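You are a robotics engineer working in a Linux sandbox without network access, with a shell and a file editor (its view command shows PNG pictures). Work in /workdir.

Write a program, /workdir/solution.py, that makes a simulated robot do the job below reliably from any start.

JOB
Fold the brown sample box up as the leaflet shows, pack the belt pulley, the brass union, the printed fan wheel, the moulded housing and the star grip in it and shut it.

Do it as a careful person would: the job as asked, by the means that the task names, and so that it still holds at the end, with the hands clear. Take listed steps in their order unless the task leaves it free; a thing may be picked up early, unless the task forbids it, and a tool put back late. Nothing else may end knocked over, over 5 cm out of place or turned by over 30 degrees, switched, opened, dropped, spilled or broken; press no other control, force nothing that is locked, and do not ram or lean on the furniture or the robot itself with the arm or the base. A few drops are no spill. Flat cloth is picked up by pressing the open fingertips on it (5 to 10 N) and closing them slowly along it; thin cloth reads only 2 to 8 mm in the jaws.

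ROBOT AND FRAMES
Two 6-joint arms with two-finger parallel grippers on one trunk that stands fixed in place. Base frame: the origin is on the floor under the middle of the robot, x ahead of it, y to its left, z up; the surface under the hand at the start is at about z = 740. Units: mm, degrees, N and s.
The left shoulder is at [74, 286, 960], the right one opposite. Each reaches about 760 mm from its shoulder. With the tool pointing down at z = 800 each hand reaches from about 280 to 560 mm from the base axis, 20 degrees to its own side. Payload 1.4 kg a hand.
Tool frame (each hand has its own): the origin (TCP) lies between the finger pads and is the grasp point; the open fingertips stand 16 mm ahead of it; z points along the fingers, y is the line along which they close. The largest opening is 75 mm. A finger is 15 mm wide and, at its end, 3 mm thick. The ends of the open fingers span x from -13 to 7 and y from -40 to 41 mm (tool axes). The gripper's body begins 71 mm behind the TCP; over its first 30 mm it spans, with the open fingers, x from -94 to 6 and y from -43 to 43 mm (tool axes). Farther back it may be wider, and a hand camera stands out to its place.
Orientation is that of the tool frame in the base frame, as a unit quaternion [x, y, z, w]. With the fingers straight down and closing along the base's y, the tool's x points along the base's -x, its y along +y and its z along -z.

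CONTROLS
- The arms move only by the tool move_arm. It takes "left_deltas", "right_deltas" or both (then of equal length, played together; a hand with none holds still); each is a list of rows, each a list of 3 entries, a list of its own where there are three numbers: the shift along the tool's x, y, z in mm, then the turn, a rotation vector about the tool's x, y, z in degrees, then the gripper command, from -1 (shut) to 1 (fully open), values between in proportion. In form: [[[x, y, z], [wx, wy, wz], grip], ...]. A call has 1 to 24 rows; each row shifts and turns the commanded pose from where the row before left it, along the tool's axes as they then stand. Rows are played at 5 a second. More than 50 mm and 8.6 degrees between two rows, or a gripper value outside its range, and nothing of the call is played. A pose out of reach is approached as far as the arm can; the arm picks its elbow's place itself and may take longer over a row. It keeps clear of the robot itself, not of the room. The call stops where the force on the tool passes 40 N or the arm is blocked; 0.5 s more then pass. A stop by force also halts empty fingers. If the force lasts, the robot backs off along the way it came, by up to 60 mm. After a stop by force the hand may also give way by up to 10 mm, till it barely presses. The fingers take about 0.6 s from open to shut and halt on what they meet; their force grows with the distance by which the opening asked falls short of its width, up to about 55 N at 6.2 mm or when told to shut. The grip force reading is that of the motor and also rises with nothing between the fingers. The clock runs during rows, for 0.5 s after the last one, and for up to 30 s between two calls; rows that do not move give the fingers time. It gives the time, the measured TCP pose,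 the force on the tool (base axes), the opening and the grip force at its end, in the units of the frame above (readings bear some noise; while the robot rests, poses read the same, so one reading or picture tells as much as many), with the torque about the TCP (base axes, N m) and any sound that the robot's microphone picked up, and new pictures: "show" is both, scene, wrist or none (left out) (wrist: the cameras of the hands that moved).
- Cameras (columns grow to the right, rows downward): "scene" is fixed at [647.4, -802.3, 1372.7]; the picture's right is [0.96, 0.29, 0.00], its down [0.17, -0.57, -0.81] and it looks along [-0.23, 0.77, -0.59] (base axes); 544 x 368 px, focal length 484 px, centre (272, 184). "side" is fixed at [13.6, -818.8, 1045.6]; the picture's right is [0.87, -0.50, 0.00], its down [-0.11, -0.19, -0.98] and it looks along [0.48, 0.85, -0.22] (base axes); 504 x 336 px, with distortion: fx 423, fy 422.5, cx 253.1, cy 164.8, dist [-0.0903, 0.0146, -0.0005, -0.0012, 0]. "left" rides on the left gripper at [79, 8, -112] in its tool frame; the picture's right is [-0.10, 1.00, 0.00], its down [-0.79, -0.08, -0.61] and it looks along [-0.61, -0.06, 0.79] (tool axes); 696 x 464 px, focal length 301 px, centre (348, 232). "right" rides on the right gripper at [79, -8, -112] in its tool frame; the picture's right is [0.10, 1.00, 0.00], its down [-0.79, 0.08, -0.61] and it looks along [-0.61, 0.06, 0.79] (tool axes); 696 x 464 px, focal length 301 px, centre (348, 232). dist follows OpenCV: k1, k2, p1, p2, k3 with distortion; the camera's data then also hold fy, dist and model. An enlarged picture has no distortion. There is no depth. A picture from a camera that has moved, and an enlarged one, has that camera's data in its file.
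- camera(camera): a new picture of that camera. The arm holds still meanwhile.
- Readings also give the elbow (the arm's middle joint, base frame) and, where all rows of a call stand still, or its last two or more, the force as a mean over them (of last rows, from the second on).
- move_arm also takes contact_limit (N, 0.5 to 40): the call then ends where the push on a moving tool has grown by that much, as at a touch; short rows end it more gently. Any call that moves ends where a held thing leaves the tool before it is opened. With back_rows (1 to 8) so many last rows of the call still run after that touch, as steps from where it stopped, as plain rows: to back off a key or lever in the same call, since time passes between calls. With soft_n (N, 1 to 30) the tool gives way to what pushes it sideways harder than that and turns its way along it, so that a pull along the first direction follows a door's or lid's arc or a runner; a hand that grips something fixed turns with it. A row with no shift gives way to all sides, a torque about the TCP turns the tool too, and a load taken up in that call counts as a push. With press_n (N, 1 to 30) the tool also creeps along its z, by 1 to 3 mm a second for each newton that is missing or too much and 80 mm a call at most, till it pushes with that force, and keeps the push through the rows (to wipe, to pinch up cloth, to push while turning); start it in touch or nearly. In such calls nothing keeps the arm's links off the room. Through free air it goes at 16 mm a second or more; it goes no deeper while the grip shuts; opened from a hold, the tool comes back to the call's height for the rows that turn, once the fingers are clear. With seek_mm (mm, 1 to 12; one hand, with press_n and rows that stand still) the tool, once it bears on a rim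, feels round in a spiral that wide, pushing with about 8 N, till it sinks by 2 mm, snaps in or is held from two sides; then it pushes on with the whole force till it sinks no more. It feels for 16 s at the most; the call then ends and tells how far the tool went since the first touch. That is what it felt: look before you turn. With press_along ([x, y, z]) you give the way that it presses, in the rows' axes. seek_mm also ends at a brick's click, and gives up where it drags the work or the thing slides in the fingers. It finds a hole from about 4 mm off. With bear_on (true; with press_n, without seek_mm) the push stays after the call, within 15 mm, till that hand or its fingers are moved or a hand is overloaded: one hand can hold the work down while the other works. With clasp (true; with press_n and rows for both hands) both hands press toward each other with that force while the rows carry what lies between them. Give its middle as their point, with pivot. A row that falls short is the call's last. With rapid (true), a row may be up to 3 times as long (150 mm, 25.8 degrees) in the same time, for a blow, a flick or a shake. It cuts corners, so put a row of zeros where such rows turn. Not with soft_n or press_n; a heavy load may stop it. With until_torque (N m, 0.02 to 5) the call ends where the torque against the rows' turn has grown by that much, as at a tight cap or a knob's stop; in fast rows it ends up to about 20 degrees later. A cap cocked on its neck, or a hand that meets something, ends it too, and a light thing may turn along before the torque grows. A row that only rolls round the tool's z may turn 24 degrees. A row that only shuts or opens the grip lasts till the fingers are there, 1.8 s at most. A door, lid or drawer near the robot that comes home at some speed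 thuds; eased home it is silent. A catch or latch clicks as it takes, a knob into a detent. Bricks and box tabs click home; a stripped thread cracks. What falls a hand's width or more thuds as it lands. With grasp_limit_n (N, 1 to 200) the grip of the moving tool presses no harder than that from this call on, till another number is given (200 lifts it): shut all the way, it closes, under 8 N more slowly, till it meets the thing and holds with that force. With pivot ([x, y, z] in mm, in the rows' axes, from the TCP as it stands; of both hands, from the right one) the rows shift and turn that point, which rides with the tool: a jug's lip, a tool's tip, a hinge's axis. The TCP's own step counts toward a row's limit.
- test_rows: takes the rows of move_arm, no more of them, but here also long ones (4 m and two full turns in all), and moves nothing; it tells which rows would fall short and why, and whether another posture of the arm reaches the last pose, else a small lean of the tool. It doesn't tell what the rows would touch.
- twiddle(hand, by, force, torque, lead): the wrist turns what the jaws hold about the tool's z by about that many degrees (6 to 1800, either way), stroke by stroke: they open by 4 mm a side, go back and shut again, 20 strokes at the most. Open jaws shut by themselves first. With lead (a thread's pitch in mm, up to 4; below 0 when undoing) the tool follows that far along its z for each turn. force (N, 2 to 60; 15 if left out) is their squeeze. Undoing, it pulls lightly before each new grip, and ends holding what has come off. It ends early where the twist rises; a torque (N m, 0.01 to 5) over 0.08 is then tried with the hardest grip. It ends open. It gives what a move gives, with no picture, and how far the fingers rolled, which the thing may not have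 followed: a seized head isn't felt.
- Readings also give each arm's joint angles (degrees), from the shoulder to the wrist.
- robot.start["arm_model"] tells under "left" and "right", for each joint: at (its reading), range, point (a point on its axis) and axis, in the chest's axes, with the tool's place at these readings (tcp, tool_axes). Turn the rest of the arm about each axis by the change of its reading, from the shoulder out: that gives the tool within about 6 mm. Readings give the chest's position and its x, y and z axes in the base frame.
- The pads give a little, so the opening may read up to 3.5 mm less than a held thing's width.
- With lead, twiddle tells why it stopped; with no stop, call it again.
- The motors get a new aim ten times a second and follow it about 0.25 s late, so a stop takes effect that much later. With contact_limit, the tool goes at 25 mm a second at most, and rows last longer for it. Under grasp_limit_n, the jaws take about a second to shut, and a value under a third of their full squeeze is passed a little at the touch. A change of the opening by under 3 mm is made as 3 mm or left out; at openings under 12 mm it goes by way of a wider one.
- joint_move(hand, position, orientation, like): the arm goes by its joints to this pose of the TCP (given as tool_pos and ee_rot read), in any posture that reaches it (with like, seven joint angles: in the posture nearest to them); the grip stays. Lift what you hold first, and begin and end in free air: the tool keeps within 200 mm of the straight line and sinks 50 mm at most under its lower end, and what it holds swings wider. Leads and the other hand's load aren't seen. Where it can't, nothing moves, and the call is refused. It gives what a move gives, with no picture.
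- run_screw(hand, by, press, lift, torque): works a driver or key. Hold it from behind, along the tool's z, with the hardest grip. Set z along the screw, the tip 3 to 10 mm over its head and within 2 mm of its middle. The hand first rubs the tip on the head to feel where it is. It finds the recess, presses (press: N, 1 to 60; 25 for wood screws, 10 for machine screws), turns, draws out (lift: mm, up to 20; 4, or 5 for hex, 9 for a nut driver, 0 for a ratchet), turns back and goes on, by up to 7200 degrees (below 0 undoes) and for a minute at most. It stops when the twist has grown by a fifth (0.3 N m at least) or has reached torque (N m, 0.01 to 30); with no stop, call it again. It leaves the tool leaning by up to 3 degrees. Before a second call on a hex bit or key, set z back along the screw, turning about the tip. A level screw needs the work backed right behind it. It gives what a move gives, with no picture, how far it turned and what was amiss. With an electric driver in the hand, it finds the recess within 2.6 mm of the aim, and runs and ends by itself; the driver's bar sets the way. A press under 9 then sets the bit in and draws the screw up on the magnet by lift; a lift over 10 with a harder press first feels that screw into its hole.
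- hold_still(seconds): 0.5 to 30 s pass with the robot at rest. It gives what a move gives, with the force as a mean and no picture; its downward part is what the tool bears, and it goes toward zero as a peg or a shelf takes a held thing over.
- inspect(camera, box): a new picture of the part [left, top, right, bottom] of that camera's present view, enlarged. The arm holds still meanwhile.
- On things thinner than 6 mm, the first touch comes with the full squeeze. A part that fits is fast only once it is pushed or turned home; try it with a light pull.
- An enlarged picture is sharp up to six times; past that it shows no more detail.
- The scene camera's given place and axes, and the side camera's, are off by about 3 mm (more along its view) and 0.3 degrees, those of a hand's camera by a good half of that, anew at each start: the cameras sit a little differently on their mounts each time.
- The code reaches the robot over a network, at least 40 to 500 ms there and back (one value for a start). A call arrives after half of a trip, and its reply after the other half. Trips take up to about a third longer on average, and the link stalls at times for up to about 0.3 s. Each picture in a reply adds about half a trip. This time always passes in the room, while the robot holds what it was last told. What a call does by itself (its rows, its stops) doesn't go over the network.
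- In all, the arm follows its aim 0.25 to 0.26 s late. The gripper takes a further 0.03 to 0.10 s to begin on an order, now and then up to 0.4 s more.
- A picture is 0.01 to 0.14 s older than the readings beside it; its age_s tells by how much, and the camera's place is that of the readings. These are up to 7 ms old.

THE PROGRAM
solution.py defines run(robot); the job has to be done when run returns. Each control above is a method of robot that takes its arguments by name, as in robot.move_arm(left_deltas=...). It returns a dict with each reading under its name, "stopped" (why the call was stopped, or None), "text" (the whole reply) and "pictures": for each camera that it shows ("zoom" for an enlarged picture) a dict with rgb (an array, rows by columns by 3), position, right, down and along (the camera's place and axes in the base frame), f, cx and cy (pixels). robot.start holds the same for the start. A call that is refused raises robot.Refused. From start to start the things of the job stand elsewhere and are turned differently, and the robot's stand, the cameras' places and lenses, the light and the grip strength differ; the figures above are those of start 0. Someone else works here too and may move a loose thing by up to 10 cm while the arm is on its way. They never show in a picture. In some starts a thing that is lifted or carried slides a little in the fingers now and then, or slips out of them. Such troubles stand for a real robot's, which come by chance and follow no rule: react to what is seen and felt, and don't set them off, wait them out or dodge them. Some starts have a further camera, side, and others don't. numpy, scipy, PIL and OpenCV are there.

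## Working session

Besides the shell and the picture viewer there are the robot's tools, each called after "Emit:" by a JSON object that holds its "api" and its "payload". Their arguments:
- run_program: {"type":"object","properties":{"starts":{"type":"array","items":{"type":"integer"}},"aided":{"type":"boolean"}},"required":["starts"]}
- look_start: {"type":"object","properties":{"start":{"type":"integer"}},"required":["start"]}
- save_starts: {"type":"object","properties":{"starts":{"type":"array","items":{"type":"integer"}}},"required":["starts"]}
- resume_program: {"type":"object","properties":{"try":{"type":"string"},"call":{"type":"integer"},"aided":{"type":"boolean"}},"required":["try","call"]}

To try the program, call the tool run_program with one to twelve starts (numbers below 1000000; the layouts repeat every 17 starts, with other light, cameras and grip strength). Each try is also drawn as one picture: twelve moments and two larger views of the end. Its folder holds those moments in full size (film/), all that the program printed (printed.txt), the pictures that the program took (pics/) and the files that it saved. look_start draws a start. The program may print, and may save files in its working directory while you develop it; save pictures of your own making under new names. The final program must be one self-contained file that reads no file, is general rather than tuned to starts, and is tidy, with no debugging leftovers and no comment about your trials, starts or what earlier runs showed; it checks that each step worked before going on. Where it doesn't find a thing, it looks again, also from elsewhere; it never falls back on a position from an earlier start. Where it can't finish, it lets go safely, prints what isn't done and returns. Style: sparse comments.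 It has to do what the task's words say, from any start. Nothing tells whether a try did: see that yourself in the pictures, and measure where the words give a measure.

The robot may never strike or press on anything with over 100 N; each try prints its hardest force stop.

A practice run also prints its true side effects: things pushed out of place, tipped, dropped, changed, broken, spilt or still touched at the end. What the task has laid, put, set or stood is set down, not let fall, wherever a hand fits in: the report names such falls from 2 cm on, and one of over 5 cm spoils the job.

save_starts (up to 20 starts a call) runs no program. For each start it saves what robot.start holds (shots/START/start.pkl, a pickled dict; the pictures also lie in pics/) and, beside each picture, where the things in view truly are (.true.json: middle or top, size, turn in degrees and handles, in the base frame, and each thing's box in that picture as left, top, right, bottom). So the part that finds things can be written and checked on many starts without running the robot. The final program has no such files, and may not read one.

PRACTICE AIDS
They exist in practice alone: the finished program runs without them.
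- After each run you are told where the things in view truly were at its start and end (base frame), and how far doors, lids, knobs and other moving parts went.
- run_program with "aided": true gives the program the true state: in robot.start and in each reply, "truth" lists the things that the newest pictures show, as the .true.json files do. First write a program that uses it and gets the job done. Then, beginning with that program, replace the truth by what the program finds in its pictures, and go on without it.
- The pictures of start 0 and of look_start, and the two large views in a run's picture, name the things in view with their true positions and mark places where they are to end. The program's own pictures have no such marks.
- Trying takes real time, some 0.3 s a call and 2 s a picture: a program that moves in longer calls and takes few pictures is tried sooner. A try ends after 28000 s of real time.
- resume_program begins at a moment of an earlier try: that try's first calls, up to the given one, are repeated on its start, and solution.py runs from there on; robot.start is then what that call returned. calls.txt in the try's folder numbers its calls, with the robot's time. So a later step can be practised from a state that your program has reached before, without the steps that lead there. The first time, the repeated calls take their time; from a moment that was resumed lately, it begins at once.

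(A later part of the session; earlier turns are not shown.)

```bash
cd /workdir && sed -n 1,330p src/f_job.py
```

```text
# ---------------------------------------------------------------- the job

def touching(R, F, r, s, length, half=200, apart=0, y=0):
    """The pose, and the tool point, at which the finger at y touches the outside of the flap F with its tip at (r, s)."""
    points = finger_points(2 * abs(y))
    points = points[points[:, 1] * y >= 0]
    M = pose(R, at(F, [r, s, 0]) - R @ (TIP + Y * y))
    P = at(inv(F) @ M, points)
    i = np.argmax(np.where((P[:, 0] < length) & (abs(P[:, 1]) < half), P[:, 2], -np.inf))
    return pose(None, -F[:3, 2] * (P[i, 2] + HALF_CARD + apart)) @ M, points[i]


def facing(z, x):
    return hand((0, 0, 0), z, x)[:3, :3]


def inward(k, dip):
    """Fingers pointing from that hand's side toward the middle, the camera toward the robot."""
    return facing(lean(-90 * SIGN[k], dip), -X)


def tip_at(R, p, width=0, push=(0, 0, 0), pt=TIP, **more):
    return Way(pose(R, p - R @ pt), width, push, pt, **more)


def spoke(k, angle):
    return A([0, SIGN[k] * cos(angle), sin(angle)])


def wing_grip(k, angle, width=0, r=18, lift=0, **more):
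    """A grip on a wing of the lid, as if the lid lay flat."""
    p = A([188, 86 * SIGN[k], HALF_CARD]) + r * spoke(k, angle) + lift * spoke(k, angle + 90)
    return tip_at(facing(X * sin(10) - spoke(k, angle) * cos(10), -X), p, width, **more)


def wing_push(k, angle, force, dip=72, width=22, r=29, **more):
    """The outer finger pushing on a wing of the lid, as if the lid lay flat."""
    p = at(wing_grip(k, angle, 0, r, -HALF_CARD).M, TIP)
    pad = A([0, width / 2 * SIGN[k], 16])
    return tip_at(wing_grip(k, dip).M[:3, :3], p, width, spoke(k, angle + 90) * force, pad, **more)


def legs(*steps):
    return {k: [step[k] for step in steps] for k in steps[0]}


# u: where along the box to look at the result; least: the angles that the creases must keep
Step = namedtuple('Step', 'name action u least', defaults=(None, {}))
SPOTS = [(-22, 50), (-22, -50), (-22, 0), (30, 25), (30, -25)]


class Job:
    def __init__(self, robot):
        self.robot = robot
        self.world = World(TABLE)
        self.hands = Hands(robot, self.world)
        self.home = pose(None, (402, 0, TABLE))
        self.views, self.votes, self.holder = {}, {}, None
        self.spots, self.missed, self.slips = list(SPOTS), [], 0

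    def go(self, plan, frame=None, **options):
        B = self.world.box() if frame is None else frame
        plan = {k: [w.seen_from(B) for w in (ways if isinstance(ways, list) else [ways])] for k, ways in plan.items()}
        audit(self, plan)  #D
        if not self.hands.move(plan, **options):
            raise (Slipped if 'left the tool' in self.hands.reply['stopped'] else Failed)('the arm was stopped')
        if options.get('look'):
            for k in plan:
                self.look(k)

    def track(self, *steps):
        """Goes step by step, making up for what the soft arms have given way. Gives the lead that this took."""
        lead = dict.fromkeys(steps[0], np.zeros(3))
        for step in steps:
            self.go({k: way.shifted(np.clip(lead[k], -20, 20)) for k, way in step.items()}, rest=1)
            for k, way in step.items():
                lag = at(way.M, way.pt) - at(self.here(k).M, way.pt)
                if TRACE: rep(self, f'track {I(lag)}', k, way.pt, names=TRACE, zoom=([180, 0, 30], 220))  #D
                lead[k] = lead[k] + lag * [.8, .8, 0]
        return lead

    def travel(self, plan, ceiling=75, frame=None, carrying=False, **options):
        """Takes the hands over the box, and round each other, to these ways."""
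        B = self.world.box() if frame is None else frame
        starts = {k: self.hands.where(k) for k in SIGN}
        ends = {k: plan[k].seen_from(B) if k in plan else Way(starts[k]) for k in SIGN}
        rim = self.world.rim()

        def between(k, t, out):
            q = ik(k, starts[k])[0] * (1 - t) + ik(k, ends[k].M)[0] * t
            p = at(starts[k], TIP) * (1 - t) + at(ends[k].M, TIP) * t
            if k in plan:
                p[1] += SIGN[k] * out * sin(180 * t)
                below = rim[np.linalg.norm(rim[:, :2] - p[:2], axis=1) < (58 if carrying else 50), 2]
                p[2] = max(p[2], TABLE + ceiling, below.max(initial=0) + 18)
            way = tip_at(fk(k, q)[:3, :3], p, ends[k].width if t else None, speed=40)
            home = unit([60 - p[0], 300 * SIGN[k] - p[1], 0])
            return way.shifted(home * max(0, 6 - 1.1 * ik(k, way.M)[1]))
        for out in range(0, 151, 30):
            gaps = [gap(*(between(k, t, out).M for k in SIGN)) for t in np.linspace(0, 1, 13)]
            if min(gaps[1:-1]) > min(35, gaps[0], gaps[-1]) - 1:
                break
        stages = max(5, int(max(apart(starts[k], ends[k].M) for k in plan) / 20) * carrying)
        ways = {k: [between(k, t, out) for t in np.linspace(0, 1, stages)] + [ends[k]] for k in plan}
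        for k in self.hands.lost & set(plan):
            self.go({k: ways[k][0]}, np.eye(4), carrying=carrying)
            self.hands.resync(k)
        self.go(ways, np.eye(4), carrying=carrying, **options)

    def look(self, k):
        view = self.views[k] = self.hands.view(k)
        before = spy_look(self, view)  #D
        if self.hands.reply[k + '_width'] > 74:
            self.world.fit_mount(view)
        self.votes[k] = self.world.update(view)
        spy_looked(self, view, before, self.votes[k])  #D

    def sees_box(self):
        return all(map(agrees, self.votes.values()))

    def arrive(self, plan, **options):
        """Travels there and makes sure that the box is as believed."""
        for _ in range(2):
            B = self.world.box()
            self.travel(plan, look=True, **options)
            check(any(agrees(self.votes[k]) for k in plan), 'the box is not as expected')
            if apart(B, self.world.box()) < 15:
                break

    def holds_card(self, k):
        check(1 < self.hands.reply[k + '_width'] < 14, 'the card is not between the fingers')

    def here(self, k):
        return Way(inv(self.world.box()) @ self.hands.where(k))

    def flap(self, name, angle):
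        return flap_frame(name, {**self.world.angles(), name: angle})

    def survey(self, stations):
        frame = pose(None, np.clip(self.world.box()[:3, 3], [340, -70, 0], [450, 70, 2000]))
        for p, z, x in stations:
            self.go({k: Way(hand(A(p) * [1, s, 1], z * [1, s, 1], A(x) * [1, s, 1]), 75, swing=True, speed=40)
                     for k, s in SIGN.items()}, frame, look=True)

    def parts_seen(self, k, on_card=False):
        view = self.views[k]
        C = self.world.camera(view)
        box = view.silhouette(inv(C) @ self.world.box(), folded(self.world.angles()))
        parts = find_parts(view, C, self.world.box()[2, 3], box, on_card)
        print('parts', k[0], *[I(middle(p)) + ',' for p in parts])  #D
        return parts

    def find_box(self, mm, deg, *hands):
        pic = self.robot.camera(camera='scene')['pictures']['scene']
        shots = [(pic, camera_pose(pic))] + [(self.views[k].pic, self.world.camera(self.views[k])) for k in hands]
        self.world.place(search_box(shots, self.world.angles(), self.world.box(), mm, deg))
        self.world.loosen(15, 4)

    def calibrate(self):
        self.world.place(self.home)
        self.find_box(260, 60)
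        self.survey([([-60, 150, 170], lean(-20, 85), [-1, .3, 0]), ([-20, 150, 110], lean(-80, 60), [0, 1, 0]),
                     ([-20, 145, 130], lean(0, 72), [-.25, 1, 0]), ([0, 110, 90], lean(-60, 70), [-.2, -1, 0])])
        check(self.sees_box(), 'the box was not found')
        rep(self, 'calibrated')  #D

    def withdraw(self):
        """Lowers what a hand may carry, eases both hands, lets go and draws them up and away."""
        for k in SIGN:
            if self.hands.width[k] == 0 and self.hands.reply[k + '_width'] > 15:
                way = Way(self.hands.where(k), speed=6)
                self.hands.move({k: way.shifted(Z * (TABLE + 5 - at(way.M, TIP)[2]))}, rest=2)
        self.hands.limit, self.holder = 200, None
        for _ in range(3):
            ways = {k: Way(self.hands.where(k), speed=10) for k in SIGN}
            wide = {k: min(75, self.hands.reply[k + '_width'] + 14 * (self.hands.reply[k + '_width'] > 1)) for k in SIGN}
            out = {k: w.shifted(-50 * w.M[:3, 2] * (w.M[2, 3] < TABLE + 150), width=wide[k]) for k, w in ways.items()}
            if self.hands.move({k: [w, w.but(width=wide[k]), w.but(width=wide[k]), out[k]] for k, w in ways.items()}):
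                break
        self.hands.lost = set(SIGN)
        self.travel({k: self.station(k, 290, 290) for k in SIGN}, 150, np.eye(4))

    def refold(self, names, hands):
        for name in names:
            gain = self.world.refold([self.views[k] for k in hands], *(('back', 'lid') if name == 'lid' else [name]))
            if gain > 450: print('  refold', name, round(gain), round(self.world.angle(name)), *self.robot.a(name))  #D

    def recover(self, step):
        """After a mishap: finds the box and its creases anew, and puts it back in its place."""
        self.withdraw()
        self.world.loosen(15, 5)
        for name in step.least:
            self.world.expect(name, self.world.angle(name), 6)
        for x in (340, 290, 390):
            self.scan(*SIGN, x=x, y=230)
            if not self.sees_box():
                self.find_box(130, 40, *SIGN)
            elif x != 340:
                break
            self.refold(FLAPS, SIGN)
        rep(self, f'recovered {I(self.world.x[36:38])} {I(self.world.x[41:])}')  #D
        if step.u is not None and not self.at_home(20, 7):
            if not self.has_tray():
                self.clear()
            self.straighten()
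        self.overlook(step.u or 0)

    def has_tray(self):
        return self.world.angle('front') > 75

    def station(self, k, x, y):
        fingers = rot(Y, max(0, 290 - x)) @ lean(-90 * SIGN[k], 85)
        return Way(hand([x, y * SIGN[k], 900], fingers, -X + Y * SIGN[k] * .3), 75, swing=True, speed=40)

    def scan(self, *hands, x=290, y=290):
        """Looks down on the table beside the box."""
        self.go({k: self.station(k, x, y) for k in hands}, np.eye(4), look=True)

    def clear(self):
        """Moves the parts that lie where the hands will work farther out."""
        self.scan(*SIGN, y=230)
        for k, s in SIGN.items():
            for _ in range(8):
                parts, on_card = [], self.slips > 0 and self.world.angle('left side') < 20
                for x in (390, 290, 270):
                    self.scan(k, x=x, y=230)
                    parts += [p for p in self.parts_seen(k, on_card) if is_new(p, parts)]
                near = [p for p in parts if middle(p)[1] * s < 205 and self.can_take(k, p)]
                if not near:
                    break
                self.fetch(k, near[0], parts, self.set_aside, on_card)
            self.scan(k)

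    def obstacles(self, parts):
        return np.vstack([self.world.rim()] + [np.c_[p, np.full(len(p), TABLE + 18)] for p in parts])

    def set_aside(self, k, way, others):
        taken = self.obstacles(others)
        spots = np.mgrid[290:500:10, 230:400:10].reshape(2, -1).T * [1, SIGN[k]]
        free = spots[cdist(spots, taken[:, :2]).min(1) > 52]
        goal = min((way.shifted([*d, 0]) for d in free - at(way.M, TIP)[:2]),
                   key=lambda g: apart(g.M, way.M) - 10 * min(room(k, g.M) - 8, clearance(g.M, 55, taken) - 5, 0))
        self.travel({k: goal.shifted(Z * 24)}, 28, np.eye(4), carrying=True)
        self.set_down(k, goal.shifted(Z * -.5), np.eye(4))

    def at_home(self, mm, deg):
        D = inv(self.home) @ self.world.box()
        return np.linalg.norm(D[:2, 3]) < mm and abs(turn_of(D)[2]) < deg

    def straighten(self):
        """Slides the box to where both hands can work on it."""
        for _ in range(5):
            if self.at_home(8, 2.5):
                return
            if self.has_tray():
                self.slide(self.home)
                self.let_go()
                self.overlook()
                continue
            B, flat = self.world.box(), all(self.world.angle(f'{k} side') < 6 for k in SIGN)
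            u = np.clip(385 - B[0, 3], -150 if flat else -45, 45)
            spots = {k: A([u, s * (110 if flat and u > -105 else 58), 2.8]) for k, s in SIGN.items()}
            self.arrive({k: tip_at(B[:3, :3].T @ inward(k, 65), p + Z * 60) for k, p in spots.items()})
            B = inv(self.home) @ self.world.box()
            self.world.place(self.home)
            goal = pose(None, X * max(0, -90 - u))

            def ways(t, up=0, press=0, drag=0, **more):
                return {k: tip_at(inward(k, 65), at(blend(B, goal, t, np.zeros(3)), p) + Z * up, 0,
                                  unit(at(goal, p) - at(B, p) + 1e-6) * drag - Z * press, speed=10, **more) for k, p in spots.items()}
            self.go(legs(ways(0, 20), ways(0), ways(0, 0, 6)))
            self.track(*[ways(t, 0, 6, 1.8) for t in (.4, .8, 1, 1)])
            self.go(legs(ways(1, 0, 6), ways(1), ways(1, 30)))
            self.world.place(self.home @ goal)
            self.world.loosen(12, 5)
            self.overlook()
            rep(self, f'straight {I(self.world.x[36:42])}')  #D
        check(self.at_home(15, 5), 'the box would not slide to its place')

    def hold(self, k, u, v, push=(0, 0, -15), dip=52, R=None):
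        """Ways that put a fingertip on flat card and press it to the table."""
        R, p = inward(k, dip) if R is None else R, A([u, v, 4.4])
        return [tip_at(R, p + Z * 55), tip_at(R, p, speed=10), tip_at(R, p, push=push, speed=10)]

    def let_up(self, k, rise=45):
        way = self.here(k)
        return [way.but(speed=8), way.shifted(Z * 12, speed=5), way.shifted(Z * rise)]

    def tip_by_edge(self, k):
        """Lifts the blank by the friction of one pad on its edge, till the far side wall keeps a bend."""
        o, s = OTHER[k], SIGN[k]
        R = inward(k, 83)
        pad = A([0, 35 * np.sign(R[1, 1] * s), 16])
        crease = A([30, -s * 91.3, HALF_CARD])

        def edge(angle, out=0, up=0, press=0, down=0, **more):
            T = rot(X, s * angle)
            lift = (.2 + 1.3 * min(angle / 12, 1)) * (press > 0) - down
            return tip_at(R, crease + T @ [0, s * (228.2 + out), up - HALF_CARD], 70, T @ [0, -s * press, lift], pad, **more)
        hold = self.hold(o, 30, -s * 116, (0, s, -17))
        self.arrive({o: hold[0], k: edge(0, 8, 30)})
        self.go({o: hold[1:], k: edge(0, 8, 30)})
        for press in (7.5, 7.5, 8.5, 6, 7.5):
            self.go({k: [edge(0, 7, 6, speed=15), edge(0, 7, down=2, speed=5)]})
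            self.go({k: edge(0, press=press, down=2, speed=8), o: hold[2].but(push=(0, (press - 3.5) * s, -17))}, rest=1)
            rep(self, 'in', k, pad)  #D
            self.go({k: [edge(0, press=press, speed=5)] + [edge(a, press=press, speed=v) for a, v in ((2, 5), (12, 14), (24, 14), (36, 14))]})
            rep(self, 'top', k, pad, [f'{o} side', f'{o} wing'], zoom=([0, 0, 50], 330))  #D
            if at(self.here(k).M, pad)[1] * s > 76:
                break
            self.go({k: [edge(36, 25), edge(0, 14, 40)], o: hold[2]})
        else:
            raise Failed('the blank keeps slipping off the finger')
        self.go({k: [edge(22, press=4, speed=12), edge(13, press=4, down=1.3, speed=12), edge(12, speed=8), edge(12, 12, speed=8)], o: hold[2]})
        self.go({o: self.let_up(o), k: edge(12, 20, 20)})
        self.world.loosen(4, 2)
        self.world.expect(f'{o} side', 12, 5)
        self.world.expect(f'{o} wing', 3, 3)
        rep(self, 'set', names=[f'{o} side', f'{o} wing'])  #D

    def sweep_side(self, k, top=150):
        o, s, name = OTHER[k], SIGN[k], f'{k} side'

        def under(angle, gap=0, force=4, **more):
            dip = np.interp(angle, [15, 90, 150], [55, 78, 88])
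            F = self.flap(name, angle)
            M, pt = touching(inward(k, dip), F, np.interp(angle, [15, 60], [41, 36]), 0, 45.6, apart=gap)
            slant = max(0, dip - 4 - angle)
```

```bash
cd /workdir && sed -n 500,672p src/f_job.py
```

```text
            self.world.expect(name, 89.3, .7)
        self.world.loosen(6, 4)
        check(self.hands.clicks > clicks, 'the tabs did not click home')

    def overlook(self, u=0):
        """Looks at the box with the free hands."""
        self.world.loosen(4, 2)
        self.arrive({k: tip_at(facing(lean(-90 * s, 78), [-1, .6 * s, 0]), [u + 25, 105 * s, 100], 75)
                     for k, s in SIGN.items() if k != self.holder})

    def clasp(self, k, width=0, out=0, push=(0, 0, 0), **more):
        """A grip on the double front wall, the hand leaning out to its side."""
        R = facing(lean(-90 * SIGN[k], 48), Y * SIGN[k])
        return tip_at(R, A([-65.6, 54 * SIGN[k], 28 + out]), width, push, **more)

    def take_hold(self, k):
        if self.holder != k:
            o = OTHER[k]
            self.let_go()
            self.travel({k: self.clasp(k, 40, 42), o: tip_at(inward(o, 80), [30, 125 * SIGN[o], 95], 75)})
            self.go({k: [self.clasp(k, 40, speed=15), self.clasp(k), self.clasp(k), self.clasp(k, push=(0, 0, -10))]})
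            self.holds_card(k)
            self.holder = k

    def let_go(self):
        k, self.holder = self.holder, None
        if k:
            self.go({k: [self.clasp(k), self.clasp(k, 36), self.clasp(k, 36), self.clasp(k, 36, 45)]})

    def slide(self, goal):
        """Slides the tray there by its front wall, and keeps hold of it."""
        k = 'left' if goal[1, 3] > self.world.box()[1, 3] + 20 else 'right'
        self.take_hold(k)
        self.go({k: [self.clasp(k), self.clasp(k, speed=12).moved(inv(self.world.box()) @ goal)]}, rest=1)
        self.world.place(goal)
        self.world.loosen(5, 2)

    def squeeze_ear(self, k):
        """Folds a back ear flat against its side wall, so that it springs back to square."""
        s, name = SIGN[k], f'{k} back ear'

        def jaws(u, inner, outer=99, z=24, drag=0, **more):
            return tip_at(inward(k, 90), [u + 5, s * (inner + outer) / 2, z], outer - inner, (-drag, 0, 0), **more)
        self.travel({k: jaws(98, 55, z=65)})
        self.go({k: [jaws(98, 55, speed=15), jaws(66, 55, drag=.5, speed=8), jaws(42, 56, 96, drag=1, speed=8),
                     jaws(32, 66, 93, drag=1, speed=5), jaws(30, 82.7, 92.7, drag=.5)]}, rest=2)
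        rep(self, 'ear flat', k, names=[name], zoom=([50, s * 70, 20], 160))  #D
        self.go({k: [jaws(32, 66, 95), jaws(45, 55, speed=10), jaws(76, 55, speed=10), jaws(76, 55, z=70)]})
        self.world.expect(name, 90, 2)
        rep(self, 'ear rest', k, names=[name])  #D

    def square_ears(self):
        self.home = pose(None, (340, 0, TABLE))
        self.slide(self.home)
        for k in SIGN:
            self.take_hold(OTHER[k])
            self.overlook(20)
            self.go({OTHER[k]: self.clasp(OTHER[k], push=(0, 0, -10))})
            self.squeeze_ear(k)

    def raise_back(self):
        k, o = 'right', 'left'
        s = SIGN[k]
        self.take_hold(o)
        R = facing(lean(-55 * s, 38), lean(-145 * s, 0))

        def behind(back, lid=0, force=0, gap=0, tilt=0, **more):
            F = about(Y, -tilt, [-70, 0, 0]) @ flap_frame(f'{k} wing', {**self.world.angles(), 'back': back, 'lid': lid, f'{k} wing': 0})
            M, pt = touching(R, F, 14, -10 * s, 38.4, apart=gap)
            return Way(M, 0, (F[:3, 2] - .5 * s * Y) * force, pt, **more)
        under = behind(0, gap=15, tilt=20)
        self.travel({k: under.shifted([-10, 50 * s, 30])})
        self.go({o: self.clasp(o, speed=6).moved(about(Y, -20, [-70, 0, 0]))})
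        self.go({k: [under.shifted([-10, 50 * s, 5], speed=12), under.but(speed=12)]})
        rep(self, 'under', k, names=['back', 'lid'], zoom=([120, 0, 40], 300))  #D
        self.go({o: [self.clasp(o, speed=6), self.clasp(o, push=(1, 0, -10))], k: behind(38, force=1.3, speed=8)})
        self.go({k: [behind(a, 7, 1.4, speed=12) for a in (55, 70, 82, 90)] + [behind(90, 20, 2.2, speed=8)]}, rest=1)
        rep(self, 'back up', k, names=['back', 'lid', 'right back ear', 'left back ear'], zoom=([80, 0, 80], 300))  #D
        away = behind(38, 2, gap=12)
        self.go({k: [behind(75, 8, speed=15), behind(42, 2, speed=15), away, away.shifted([0, 60 * s, 10]), away.shifted([-70, 65 * s, 60])]})
        self.world.expect('back', 39, 5)
        self.world.expect('lid', 2, 2)
        rep(self, 'rest', k, names=['back', 'lid', 'right wing'], zoom=([120, 0, 90], 220))  #D

    def fold_tuck(self):
        """Lifts the lid on one finger till the tuck lies in line with the jaws, then pinches and turns it."""
        k, low = 'right', self.world.angle('back')
        self.take_hold(OTHER[k])

        def grip(back, angle, width=0, r=20, lift=0, **more):
            F = flap_frame('tuck', {**self.world.angles(), 'back': back, 'tuck': angle})
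            return Way(hand(at(F, [r, 0, lift]) + Y * 55 * SIGN[k], -F[:3, 0] * cos(47) - Y * sin(47) * SIGN[k], -Y * SIGN[k]), width, **more)

        def under(t):
            back, angle, width = low + (68 - low) * t, 65 - 53 * t, 68 - 44 * t
            return grip(back, angle, width, 4 + 15 * t, width / 2 - 38 * sin(angle) - 2, speed=14)
        self.travel({k: grip(low, 65, 68, 52, -15)}, ceiling=150)
        self.go({k: [grip(low, 65, 68, 4, -15, speed=12)] + [under(t) for t in (0, .33, .66, 1)]}, rest=2)
        rep(self, 'lifted', k, names=['tuck', 'back', 'lid'], zoom=([120, 0, 90], 260))  #D
        self.go({k: grip(68, 12)}, rest=2)
        rep(self, 'pinched', k, names=['tuck', 'back', 'lid'], zoom=([120, 0, 90], 260))  #D
        self.holds_card(k)
        self.go({k: [grip(b, a, speed=20) for b, a in ((60, 35), (52, 58), (45, 82), (42, 106), (42, 128))]}, rest=1)
        rep(self, 'turned', k, names=['tuck', 'back', 'lid'], zoom=([120, 0, 90], 260))  #D
        self.holds_card(k)
        self.go({k: [grip(42, 100, speed=20), grip(42, 70, speed=20), grip(42, 70, 30), grip(42, 70, 30), grip(42, 70, 30, 55)]})
        self.world.expect('tuck', 69, 4)
        self.world.expect('back', 38, 4)
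        self.let_go()

    def at_wings(self, down, way, *args, **more):
        """Both hands' ways at the wings, with the lid rocked that much of the way down to the table."""
        D = blend(folded(self.world.angles())['lid'], np.eye(4), down, CREASES['back'][1])
        return {k: way(k, *args, **more).seen_from(D) for k in SIGN}

    def flatten_wing(self, k, hold):
        """With the lid on the table: pushes a wing over till it lies on the lid."""
        s, push = SIGN[k], partial(wing_push, k)
        force, outside = 6.3 if self.world.angle(f'{k} wing') < 78 else 3, push(35, 0, 68, 50, 22, speed=8)
        names = ['left wing', 'right wing']  #D
        self.go({OTHER[k]: hold.but(push=(0, 2.5 * s, -16)), k: [push(66, 0, 68, r=22, speed=5), outside]})
        for _ in range(3):
            rep(self, 'open', k, outside.pt, names=names, zoom=([180, 0, 30], 220))  #D
            self.go({k: push(66, 1.5, r=22, speed=6)})
            lead = self.track(*[{k: push(a, force, r=r, speed=5)} for a, r in ((80, 22), (100, 22), (120, 24), (140, 27))])[k]
            rep(self, f'lead {I(lead)}', k, names=names)  #D
            if -32 < lead[1] * s < 14:
                break
            self.go({k: [push(120, 0, r=55), push(50, 0, 68, 50, 68), push(35, 0, 68, 50, 50), outside]})
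        self.go({k: [push(158, 5.8, speed=5), push(174, 12, speed=5)], OTHER[k]: hold.but(push=(0, s, -12))}, rest=2)
        rep(self, 'flat', k, names=names, zoom=([120, 0, 60], 260))  #D

    def fold_wings(self):
        """Bends both wings up, rocks the lid on to the table and lays them flat, so that they spring back to square."""
        both, first = self.at_wings, {k: np.clip(self.world.angle(f'{k} wing'), 36, 80) for k in SIGN}

        def grip(k, t, *args, **more):
            return wing_grip(k, first[k] + (80 - first[k]) * t, *args, **more)
        names = ['left wing', 'right wing', 'back', 'lid', 'tuck']  #D
        self.travel(both(0, grip, 0, 60, 58, -15), ceiling=110)
        self.go(both(0, grip, 0, 60, 16, -15, speed=12), rest=2)
        self.go(legs(both(0, grip, 0, 30, 16, -8), both(0, grip, 0)), rest=2)
        rep(self, 'pinched', 'left', names=names, zoom=([120, 0, 60], 260))  #D
        for k in SIGN:
            self.holds_card(k)
        self.go(legs(*[both(t, grip, t, speed=15) for t in (.25, .5, .75, 1)]), rest=1)
        rep(self, 'rocked', 'left', names=names, zoom=([120, 0, 60], 260))  #D
        self.flatten_wing('left', grip('right', 1, speed=8))
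        self.flatten_wing('right', wing_push('left', 174, 0))
        self.go(legs(*[both(1, wing_push, a, f, speed=8) for a, f in ((160, 3), (130, 1.5), (105, .5), (90, 0))],
                     both(1, grip, 1, 22, 22, 4), both(1, grip, 1, 0, 22)), rest=2)
        self.go(legs(*[both(t, grip, 1, 0, 22, speed=15) for t in (.66, .33, 0)]), rest=1)
        rep(self, 'rocked back', 'left', names=names, zoom=([120, 0, 60], 260))  #D
        self.go(legs(both(0, grip, 1, 26, 22), both(0, grip, 1, 26, 22), both(0, grip, 1, 26, 62)))
        self.world.expect('back', self.world.angle('back') - 4, 3)
        for k in SIGN:
            self.world.expect(f'{k} wing', 82, 4)
        rep(self, 'rest', names=names, zoom=([120, 0, 60], 260))  #D

    def nudge_wings(self):
        """Leaves both wings leaning in, so that they will pass between the side walls."""
        def push(angle, force=0, r=20, **more):
            return self.at_wings(0, wing_push, angle, force, 72, 0, r, **more)
        names = ['left wing', 'right wing', 'back', 'lid', 'tuck']  #D
        self.travel(push(66, r=56), ceiling=110)
        self.go(legs(push(45, speed=12), push(80, .6, speed=5), push(96, 1.5, speed=5), push(108, 2.2, speed=5)), rest=2)
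        rep(self, 'nudged', 'left', names=names, zoom=([120, 0, 60], 260))  #D
        self.go(legs(push(100, .5, 36, speed=8), push(94, r=62)))
        self.world.expect('back', self.world.angle('back') - 2, 3)
        for k in SIGN:
            self.world.expect(f'{k} wing', 98, 4)

    def can_take(self, k, part):
```

```bash
cd /workdir && sed -n 672,913p src/f_job.py
```

```text
    def can_take(self, k, part):
        x, y = middle(part) * [1, SIGN[k]]
        return x > 160 and y > 0 and np.hypot(x - 60, y - 300) < 600 and self.misses(part) < 3

    def misses(self, part):
        return sum(not is_new(part, [p]) for p in self.missed)

    def grasp(self, k, part, others):
        """The way to take a part across a narrow side, with room for the fingers and the arm."""
        level, obstacles, options = self.world.box()[2, 3], self.obstacles(others), []
        platform = 178 + 10 * self.misses(part) - 10 * (HULL[:, 0] > 10)
        for azimuth in range(0, 360, 5):
            R = facing(-Z, lean(azimuth, 0))
            flat = part @ R[:2, :2]
            centre = R[:2, :2] @ (flat.min(0) + flat.max(0)) / 2
            width = np.ptp(flat[:, 1])
            for tilt, spare in ((0, 20), (0, 10), (15, 20), (30, 20), (-20, 20), (-30, 20)):
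                way = tip_at(R @ rot(Y, -tilt), A([*centre, level + 3.5 + abs(tilt) / 20]), min(75, width + spare))
                q = self.world.joints(k, way.M)
                cost = width + max(tilt / 2, -tilt) - spare * .7 + abs(q[5] - 40) / 40 - 3 * min(room(k, way.M) - 8, 0)
                cost += 5 * max(0, *platform - at(fk(k, q), HULL)[:, 0]) - 2 * min(clearance(way.M, way.width, obstacles), 8)
                options.append((cost, way))
        return min(options, key=lambda option: option[0])[1]

    def pick(self, k, part, parts, on_card):
        """The way in which the hand has taken the part, and the other parts."""
        way = self.grasp(k, part, [p for p in parts if p is not part])
        self.travel({k: way.shifted(Z * 66, width=75)}, 70, np.eye(4), look=True)
        seen = self.parts_seen(k, on_card)
        others = [p for p in seen + parts if is_new(p, [part])]
        for part in [p for p in seen if not is_new(p, [part])][:1]:
            way = self.grasp(k, part, others)
            self.go({k: [way.shifted(Z * 66), way.shifted(Z * 30), way.but(speed=10)]}, np.eye(4), rest=1)
            if apart(self.hands.where(k), way.M) < 10:
                self.hands.squeeze(k, 25)
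                rep(self, f'took {I(middle(part))} {way.width:.0f}', k)  #D
                if self.hands.reply[k + '_width'] > 10:
                    return way.but(width=0), others
            self.go({k: [way.but(speed=8), way, way.shifted(Z * 66)]}, np.eye(4))
        return None, others

    def fetch(self, k, part, parts, deliver, on_card=False):
        """Picks the part up and delivers it. False if it has slipped out on the way."""
        B = self.world.box()
        u, v, _ = at(inv(B), [*middle(part), TABLE])
        if self.has_tray() and abs(v) < 140 and (u > 70 or u < -80 and B[0, 3] < 385):
            self.slide(B @ pose(None, -Y * np.sign(v) * (160 - abs(v)) if u > 0 else X * (400 - B[0, 3])))
            self.let_go()
            self.scan(*SIGN)
        way, others = self.pick(k, part, parts, on_card)
        if way is None:
            self.missed.append(part)
            return True
        try:
            deliver(k, way, others)
            return True
        except Slipped:
            rep(self, 'slipped', k)  #D
            self.slips += 1
            check(self.slips < 12, 'the parts keep slipping out of the fingers')
            way = Way(self.hands.where(k))
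            self.go({k: [way, way.shifted(Z * (TABLE + 90 - way.M[2, 3]))]}, np.eye(4))
            return False
        finally:
            self.hands.limit = 200

    def set_down(self, k, way, frame=None):
        self.go({k: [way.shifted(Z * 12, speed=12), way.but(speed=5, push=-2 * Z)]}, frame, rest=2, carrying=True)
        rep(self, 'put', k)  #D
        if self.hands.reply[k + '_width'] < 10:
            raise Slipped('the hand is empty')
        check(at(self.here(k).M, TIP)[2] < 22, 'the part cannot be set down')
        way = way.but(width=self.hands.reply[k + '_width'] + 9)
        self.go({k: [way.but(push=-2 * Z)] * 3 + [way, way.shifted(Z * 20, speed=10), way.shifted(Z * 62)]}, frame)

    def put(self, k, way, others):
        s, R = SIGN[k], way.M[:3, :3]
        if R[2, 0] > .1:  # leaning back, the hand would not fit into the tray
            return self.set_aside(k, way, others)
        u, v = max(self.spots, key=lambda spot: spot[1] * s)
        goal = tip_at(rot(Z, 90 * s - np.degrees(np.arctan2(R[1, 0], R[0, 0]))) @ R, A([u, v, at(way.M, TIP)[2] - TABLE + 2.8]), 0)
        if not self.in_tray(way.M[:2, 3]):
            self.travel({k: goal.shifted([0, 160 * s - v, 22])}, 28, carrying=True, look=True)
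            hits, misses = self.votes[k].sum(1)
            check(misses < 15 + hits / 2, 'the box has moved')
        self.travel({k: goal.shifted(Z * 22)}, 28, carrying=True)
        self.set_down(k, goal)
        self.spots.remove((u, v))

    def in_tray(self, p):
        return (abs(at(inv(self.world.box()), [*p, TABLE])[:2]) < [80, 91]).all()

    def tidy_tray(self):
        """Picks up what has fallen into the tray and sets it down in a free place."""
        for k, s in [*SIGN.items()] * 2:
            self.travel({k: tip_at(facing(-Z, Y * s), A([0, 10 * s, 105]), 75)}, look=True)
            seen = self.parts_seen(k, True)
            packed = at(self.world.box(), [(*spot, 0) for spot in SPOTS if spot not in self.spots] + [(0, 999, 0)])[:, :2]
            strays = [p for p in seen if self.in_tray(middle(p)) and cdist([middle(p)], packed).min() > 22]
            mine = [p for p in strays if self.can_take(k, p)]
            if mine and self.spots:
                self.fetch(k, mine[0], seen, self.put, True)
            self.scan(k)
            if k == 'right' and not strays:
                break

    def pack(self):
        self.scan(*SIGN)
        for x, y in ((290, 290), (400, 260), (270, 330), (300, 400), (420, 420), (470, 250)):
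            for k in SIGN:
                while self.spots:
                    self.scan(k, x=x, y=y)
                    seen = self.parts_seen(k)
                    mine = [p for p in seen if self.can_take(k, p) and not self.in_tray(middle(p))]
                    if not mine:
                        break
                    if not self.fetch(k, mine[0], seen, self.put):
                        self.scan(*SIGN)
                        self.tidy_tray()
        check(not self.spots, 'not all parts were found')

    def swing_lid(self):
        """One hand holds the tray; the other, astride the lid, swings it over and guides the tuck in."""
        k, o = 'right', 'left'
        s = SIGN[k]

        def astride(back, lid, force=0, gap=0, **more):
            azimuth, dip, roll, r, v = (np.interp(back + lid, [40, 100, 112, 150], values) for values in (
                [68, 90, 90, 90], [28, 52, 52, 52], [40, 0, 0, -12], [100, 94, 94, 97], [58, 58, 58, -52]))
            z = lean(-s * azimuth, dip)
            R = facing(z, s * np.cross(lean(0, roll), z))
            F = flap_frame('lid', {**self.world.angles(), 'back': back, 'lid': lid})
            M, pt = touching(R, F, r, v * np.sign(F[1, 1]) * s, 127.5, 87.5, gap, 37.5 * np.sign(R[0, 1]))
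            return Way(M, 75, F[:3, 2] * force, pt, **more)

        def shoehorn(u, z, roll, back, down):
            """The front pad's lower corner at u, z, while the rear finger bears on the lid."""
            R = facing(-Y * s * cos(52) - rot(Y, -roll) @ Z * sin(52), Y * s)
            corner = A([4, -37.5 * np.sign(R[0, 1]), 15])
            return tip_at(R, A([u, -52 * s, z]), 75, (back, 0, -down), corner, torque=Y * .075 * down, speed=4)

        def hold(push=(0, 0, 0), up=0):
            return tip_at(facing(lean(100 * s, 28), -X), A([-30, -s * (87.5 + up / 2), 47 + up]), 0, push, speed=8)
        back, lid = self.world.angle('back'), self.world.angle('lid')
        start = astride(back, lid, gap=10)
        names = ['back', 'lid', 'tuck', 'left wing', 'right wing']  #D
        self.travel({k: start.shifted([-15, 45 * s, 15]), o: hold(up=20)}, ceiling=130)
        self.go({k: start.but(speed=12), o: [hold(), hold((1.5, 0, -14))]})
        rep(self, 'astride', o, names=names, zoom=([120, 0, 60], 260))  #D
        self.go({k: [astride(a, max(lid, 5), 1.3, speed=12) for a in (50, 65, 80, 90) if a > back]
                 + [astride(90, max(lid, 22), 2.2, speed=10)]})
        rep(self, 'upright', o, names=names)  #D
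        self.go({k: [astride(90, max(lid, a), 1.7, speed=10) for a in (35, 48, 60, 64)], o: hold((.5, .7 * s, -14))})
        rep(self, f'l64 {I(self.here(k).M[:3, 3] - astride(90, 64).M[:3, 3])}', o, names=names, zoom=([0, 0, 70], 260))  #D
        check(apart(self.here(k).M, astride(90, 64).M) < 24, 'the lid does not come down')

        def pads():
            corner = shoehorn(0, 0, 0, 0, 0).pt
            return at(self.here(k).M, [corner, corner * [1, -1, 1]])
        self.go({k: shoehorn(-84, 77, 12, 0, 2), o: hold((0, 0, -16))})
        for force in (.4, 1.3, 2.2, 3.1):
            self.go({k: shoehorn(-53, 65, 12, force, 2.5)}, rest=1)
            rep(self, f'push {force} {I(pads().ravel())}', k, names=names, zoom=([-20, 0, 60], 220))  #D
            if pads()[0, 0] > -56:
                break
        self.go({k: [shoehorn(-54, 58, 13, force - 2, 3.5), shoehorn(-53, 44, 13, -1.8, 5)]}, rest=1)
        rep(self, f'down {I(pads().ravel())}', k, names=names, zoom=([-20, 0, 60], 220))  #D
        self.go({k: shoehorn(-65, 46, 10, -3.5, 3.5)}, rest=1)
        rep(self, f'forth {I(pads().ravel())}', k, names=names, zoom=([-20, 0, 60], 220))  #D
        self.go({k: [shoehorn(-68, 57, 0, -3, 3.5), shoehorn(-85, 60, -2, -2, 2.5)]}, rest=1)
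        rep(self, f'off {I(pads().ravel())}', k, names=names, zoom=([-20, 0, 60], 220))  #D
        self.go({o: [hold(), hold(up=30), hold(up=70)], k: [shoehorn(-85, 63, -2, -1, 1), shoehorn(-88, 82, -2, 0, 0)]})
        rep(self, 'up', k, names=names, zoom=([-20, 0, 60], 220))  #D

    def shut(self):
        k = 'right'
        if not self.at_home(20, 7):
            self.straighten()
        if self.world.angle('lid') < 28:
            self.nudge_wings()
            self.overlook(70)
            rep(self, 'looked', 'left', names=['left wing', 'right wing', 'back'], zoom=([120, 0, 60], 260))  #D
        R, spot = facing(lean(-90 * SIGN[k], 65), Y * SIGN[k]), A([-52, 0, 50])
        if self.world.angle('lid') < 74:
            self.swing_lid()
        else:
            self.travel({k: tip_at(R, spot + Z * 55, 26)})
        self.go({k: [tip_at(R, spot + Z * up, 26, -Z * f, speed=v) for up, f, v in ((35, 0, 15), (0, 3, 5), (0, 10, 4))]}, rest=2)
        rep(self, 'pressed', k, names=['back', 'lid', 'tuck', 'left wing', 'right wing'], zoom=([-20, 0, 60], 220))  #D
        self.go({k: [tip_at(R, spot + Z * up, 26, speed=v) for up, v in ((2, 5), (14, 5), (60, 30))]})
        for name, angle in (('back', 90), ('lid', 92), ('tuck', 87)):
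            self.world.expect(name, angle, 3)

    def steps(self):
        return [Step('find the box', self.calibrate),
                Step('make room', self.clear),
                Step('straighten the blank', self.straighten),
                *[Step(f'raise the {k} side', partial(self.raise_side, k), 0, {f'{k} side': 50}) for k in SIGN],
                *[Step(f'fold the {k} ears in', partial(self.fold_ears, k), 0, {f'{k} front ear': 40, f'{k} back ear': 50}) for k in SIGN],
                Step('roll the front wall', self.roll_front, 0, {'front': 80, 'top': 60, 'inner': 60}),
                Step('square the back ears', self.square_ears, 60, {f'{k} back ear': 81 for k in SIGN}),
                Step('raise the back wall', self.raise_back, 90, {'back': 20}),
                Step('fold the tuck', self.fold_tuck, 90, {'tuck': 45}),
                Step('fold the wings', self.fold_wings, 90, {f'{k} wing': 62 for k in SIGN}),
                Step('pack the parts', self.pack, 70),
                Step('shut the lid', self.shut, 0, {'back': 80, 'lid': 85})]

    def reached(self, step):
        return all(self.world.angle(name) > angle for name, angle in step.least.items())

    def attempt(self, step, tries=4):
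        """Does the step and sees whether it has worked. Gives the trouble if it cannot be done."""
        for i in range(tries):
            try:
                if i:
                    self.recover(step)
                if not (i and step.least and self.reached(step)):
                    step.action()
                if step.u is not None:
                    self.overlook(step.u)
                    self.refold(step.least, [k for k in SIGN if k != self.holder])
                    rep(self, 'seen ' + I(map(self.world.angle, step.least)), names=step.least)  #D
                    check(self.reached(step), 'the card has sprung back')
                return None
            except (Failed, self.robot.Refused, np.linalg.LinAlgError) as error:
                trouble = str(error)
                failed(self, i, error)  #D
        return trouble


def run(robot):
    job = Job(robot)
    steps, trouble = job.steps(), None
    while steps and not trouble:
        trouble = job.attempt(steps[0])
        steps = steps[trouble is None:]
    with suppress(Failed, robot.Refused):
        job.withdraw() if trouble else job.scan(*SIGN)
    if trouble:
        print(f'Gave up: {trouble}. Not done: {", ".join(step.name for step in steps)}.')
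    else:
        print('The box is folded, packed and shut.')
```

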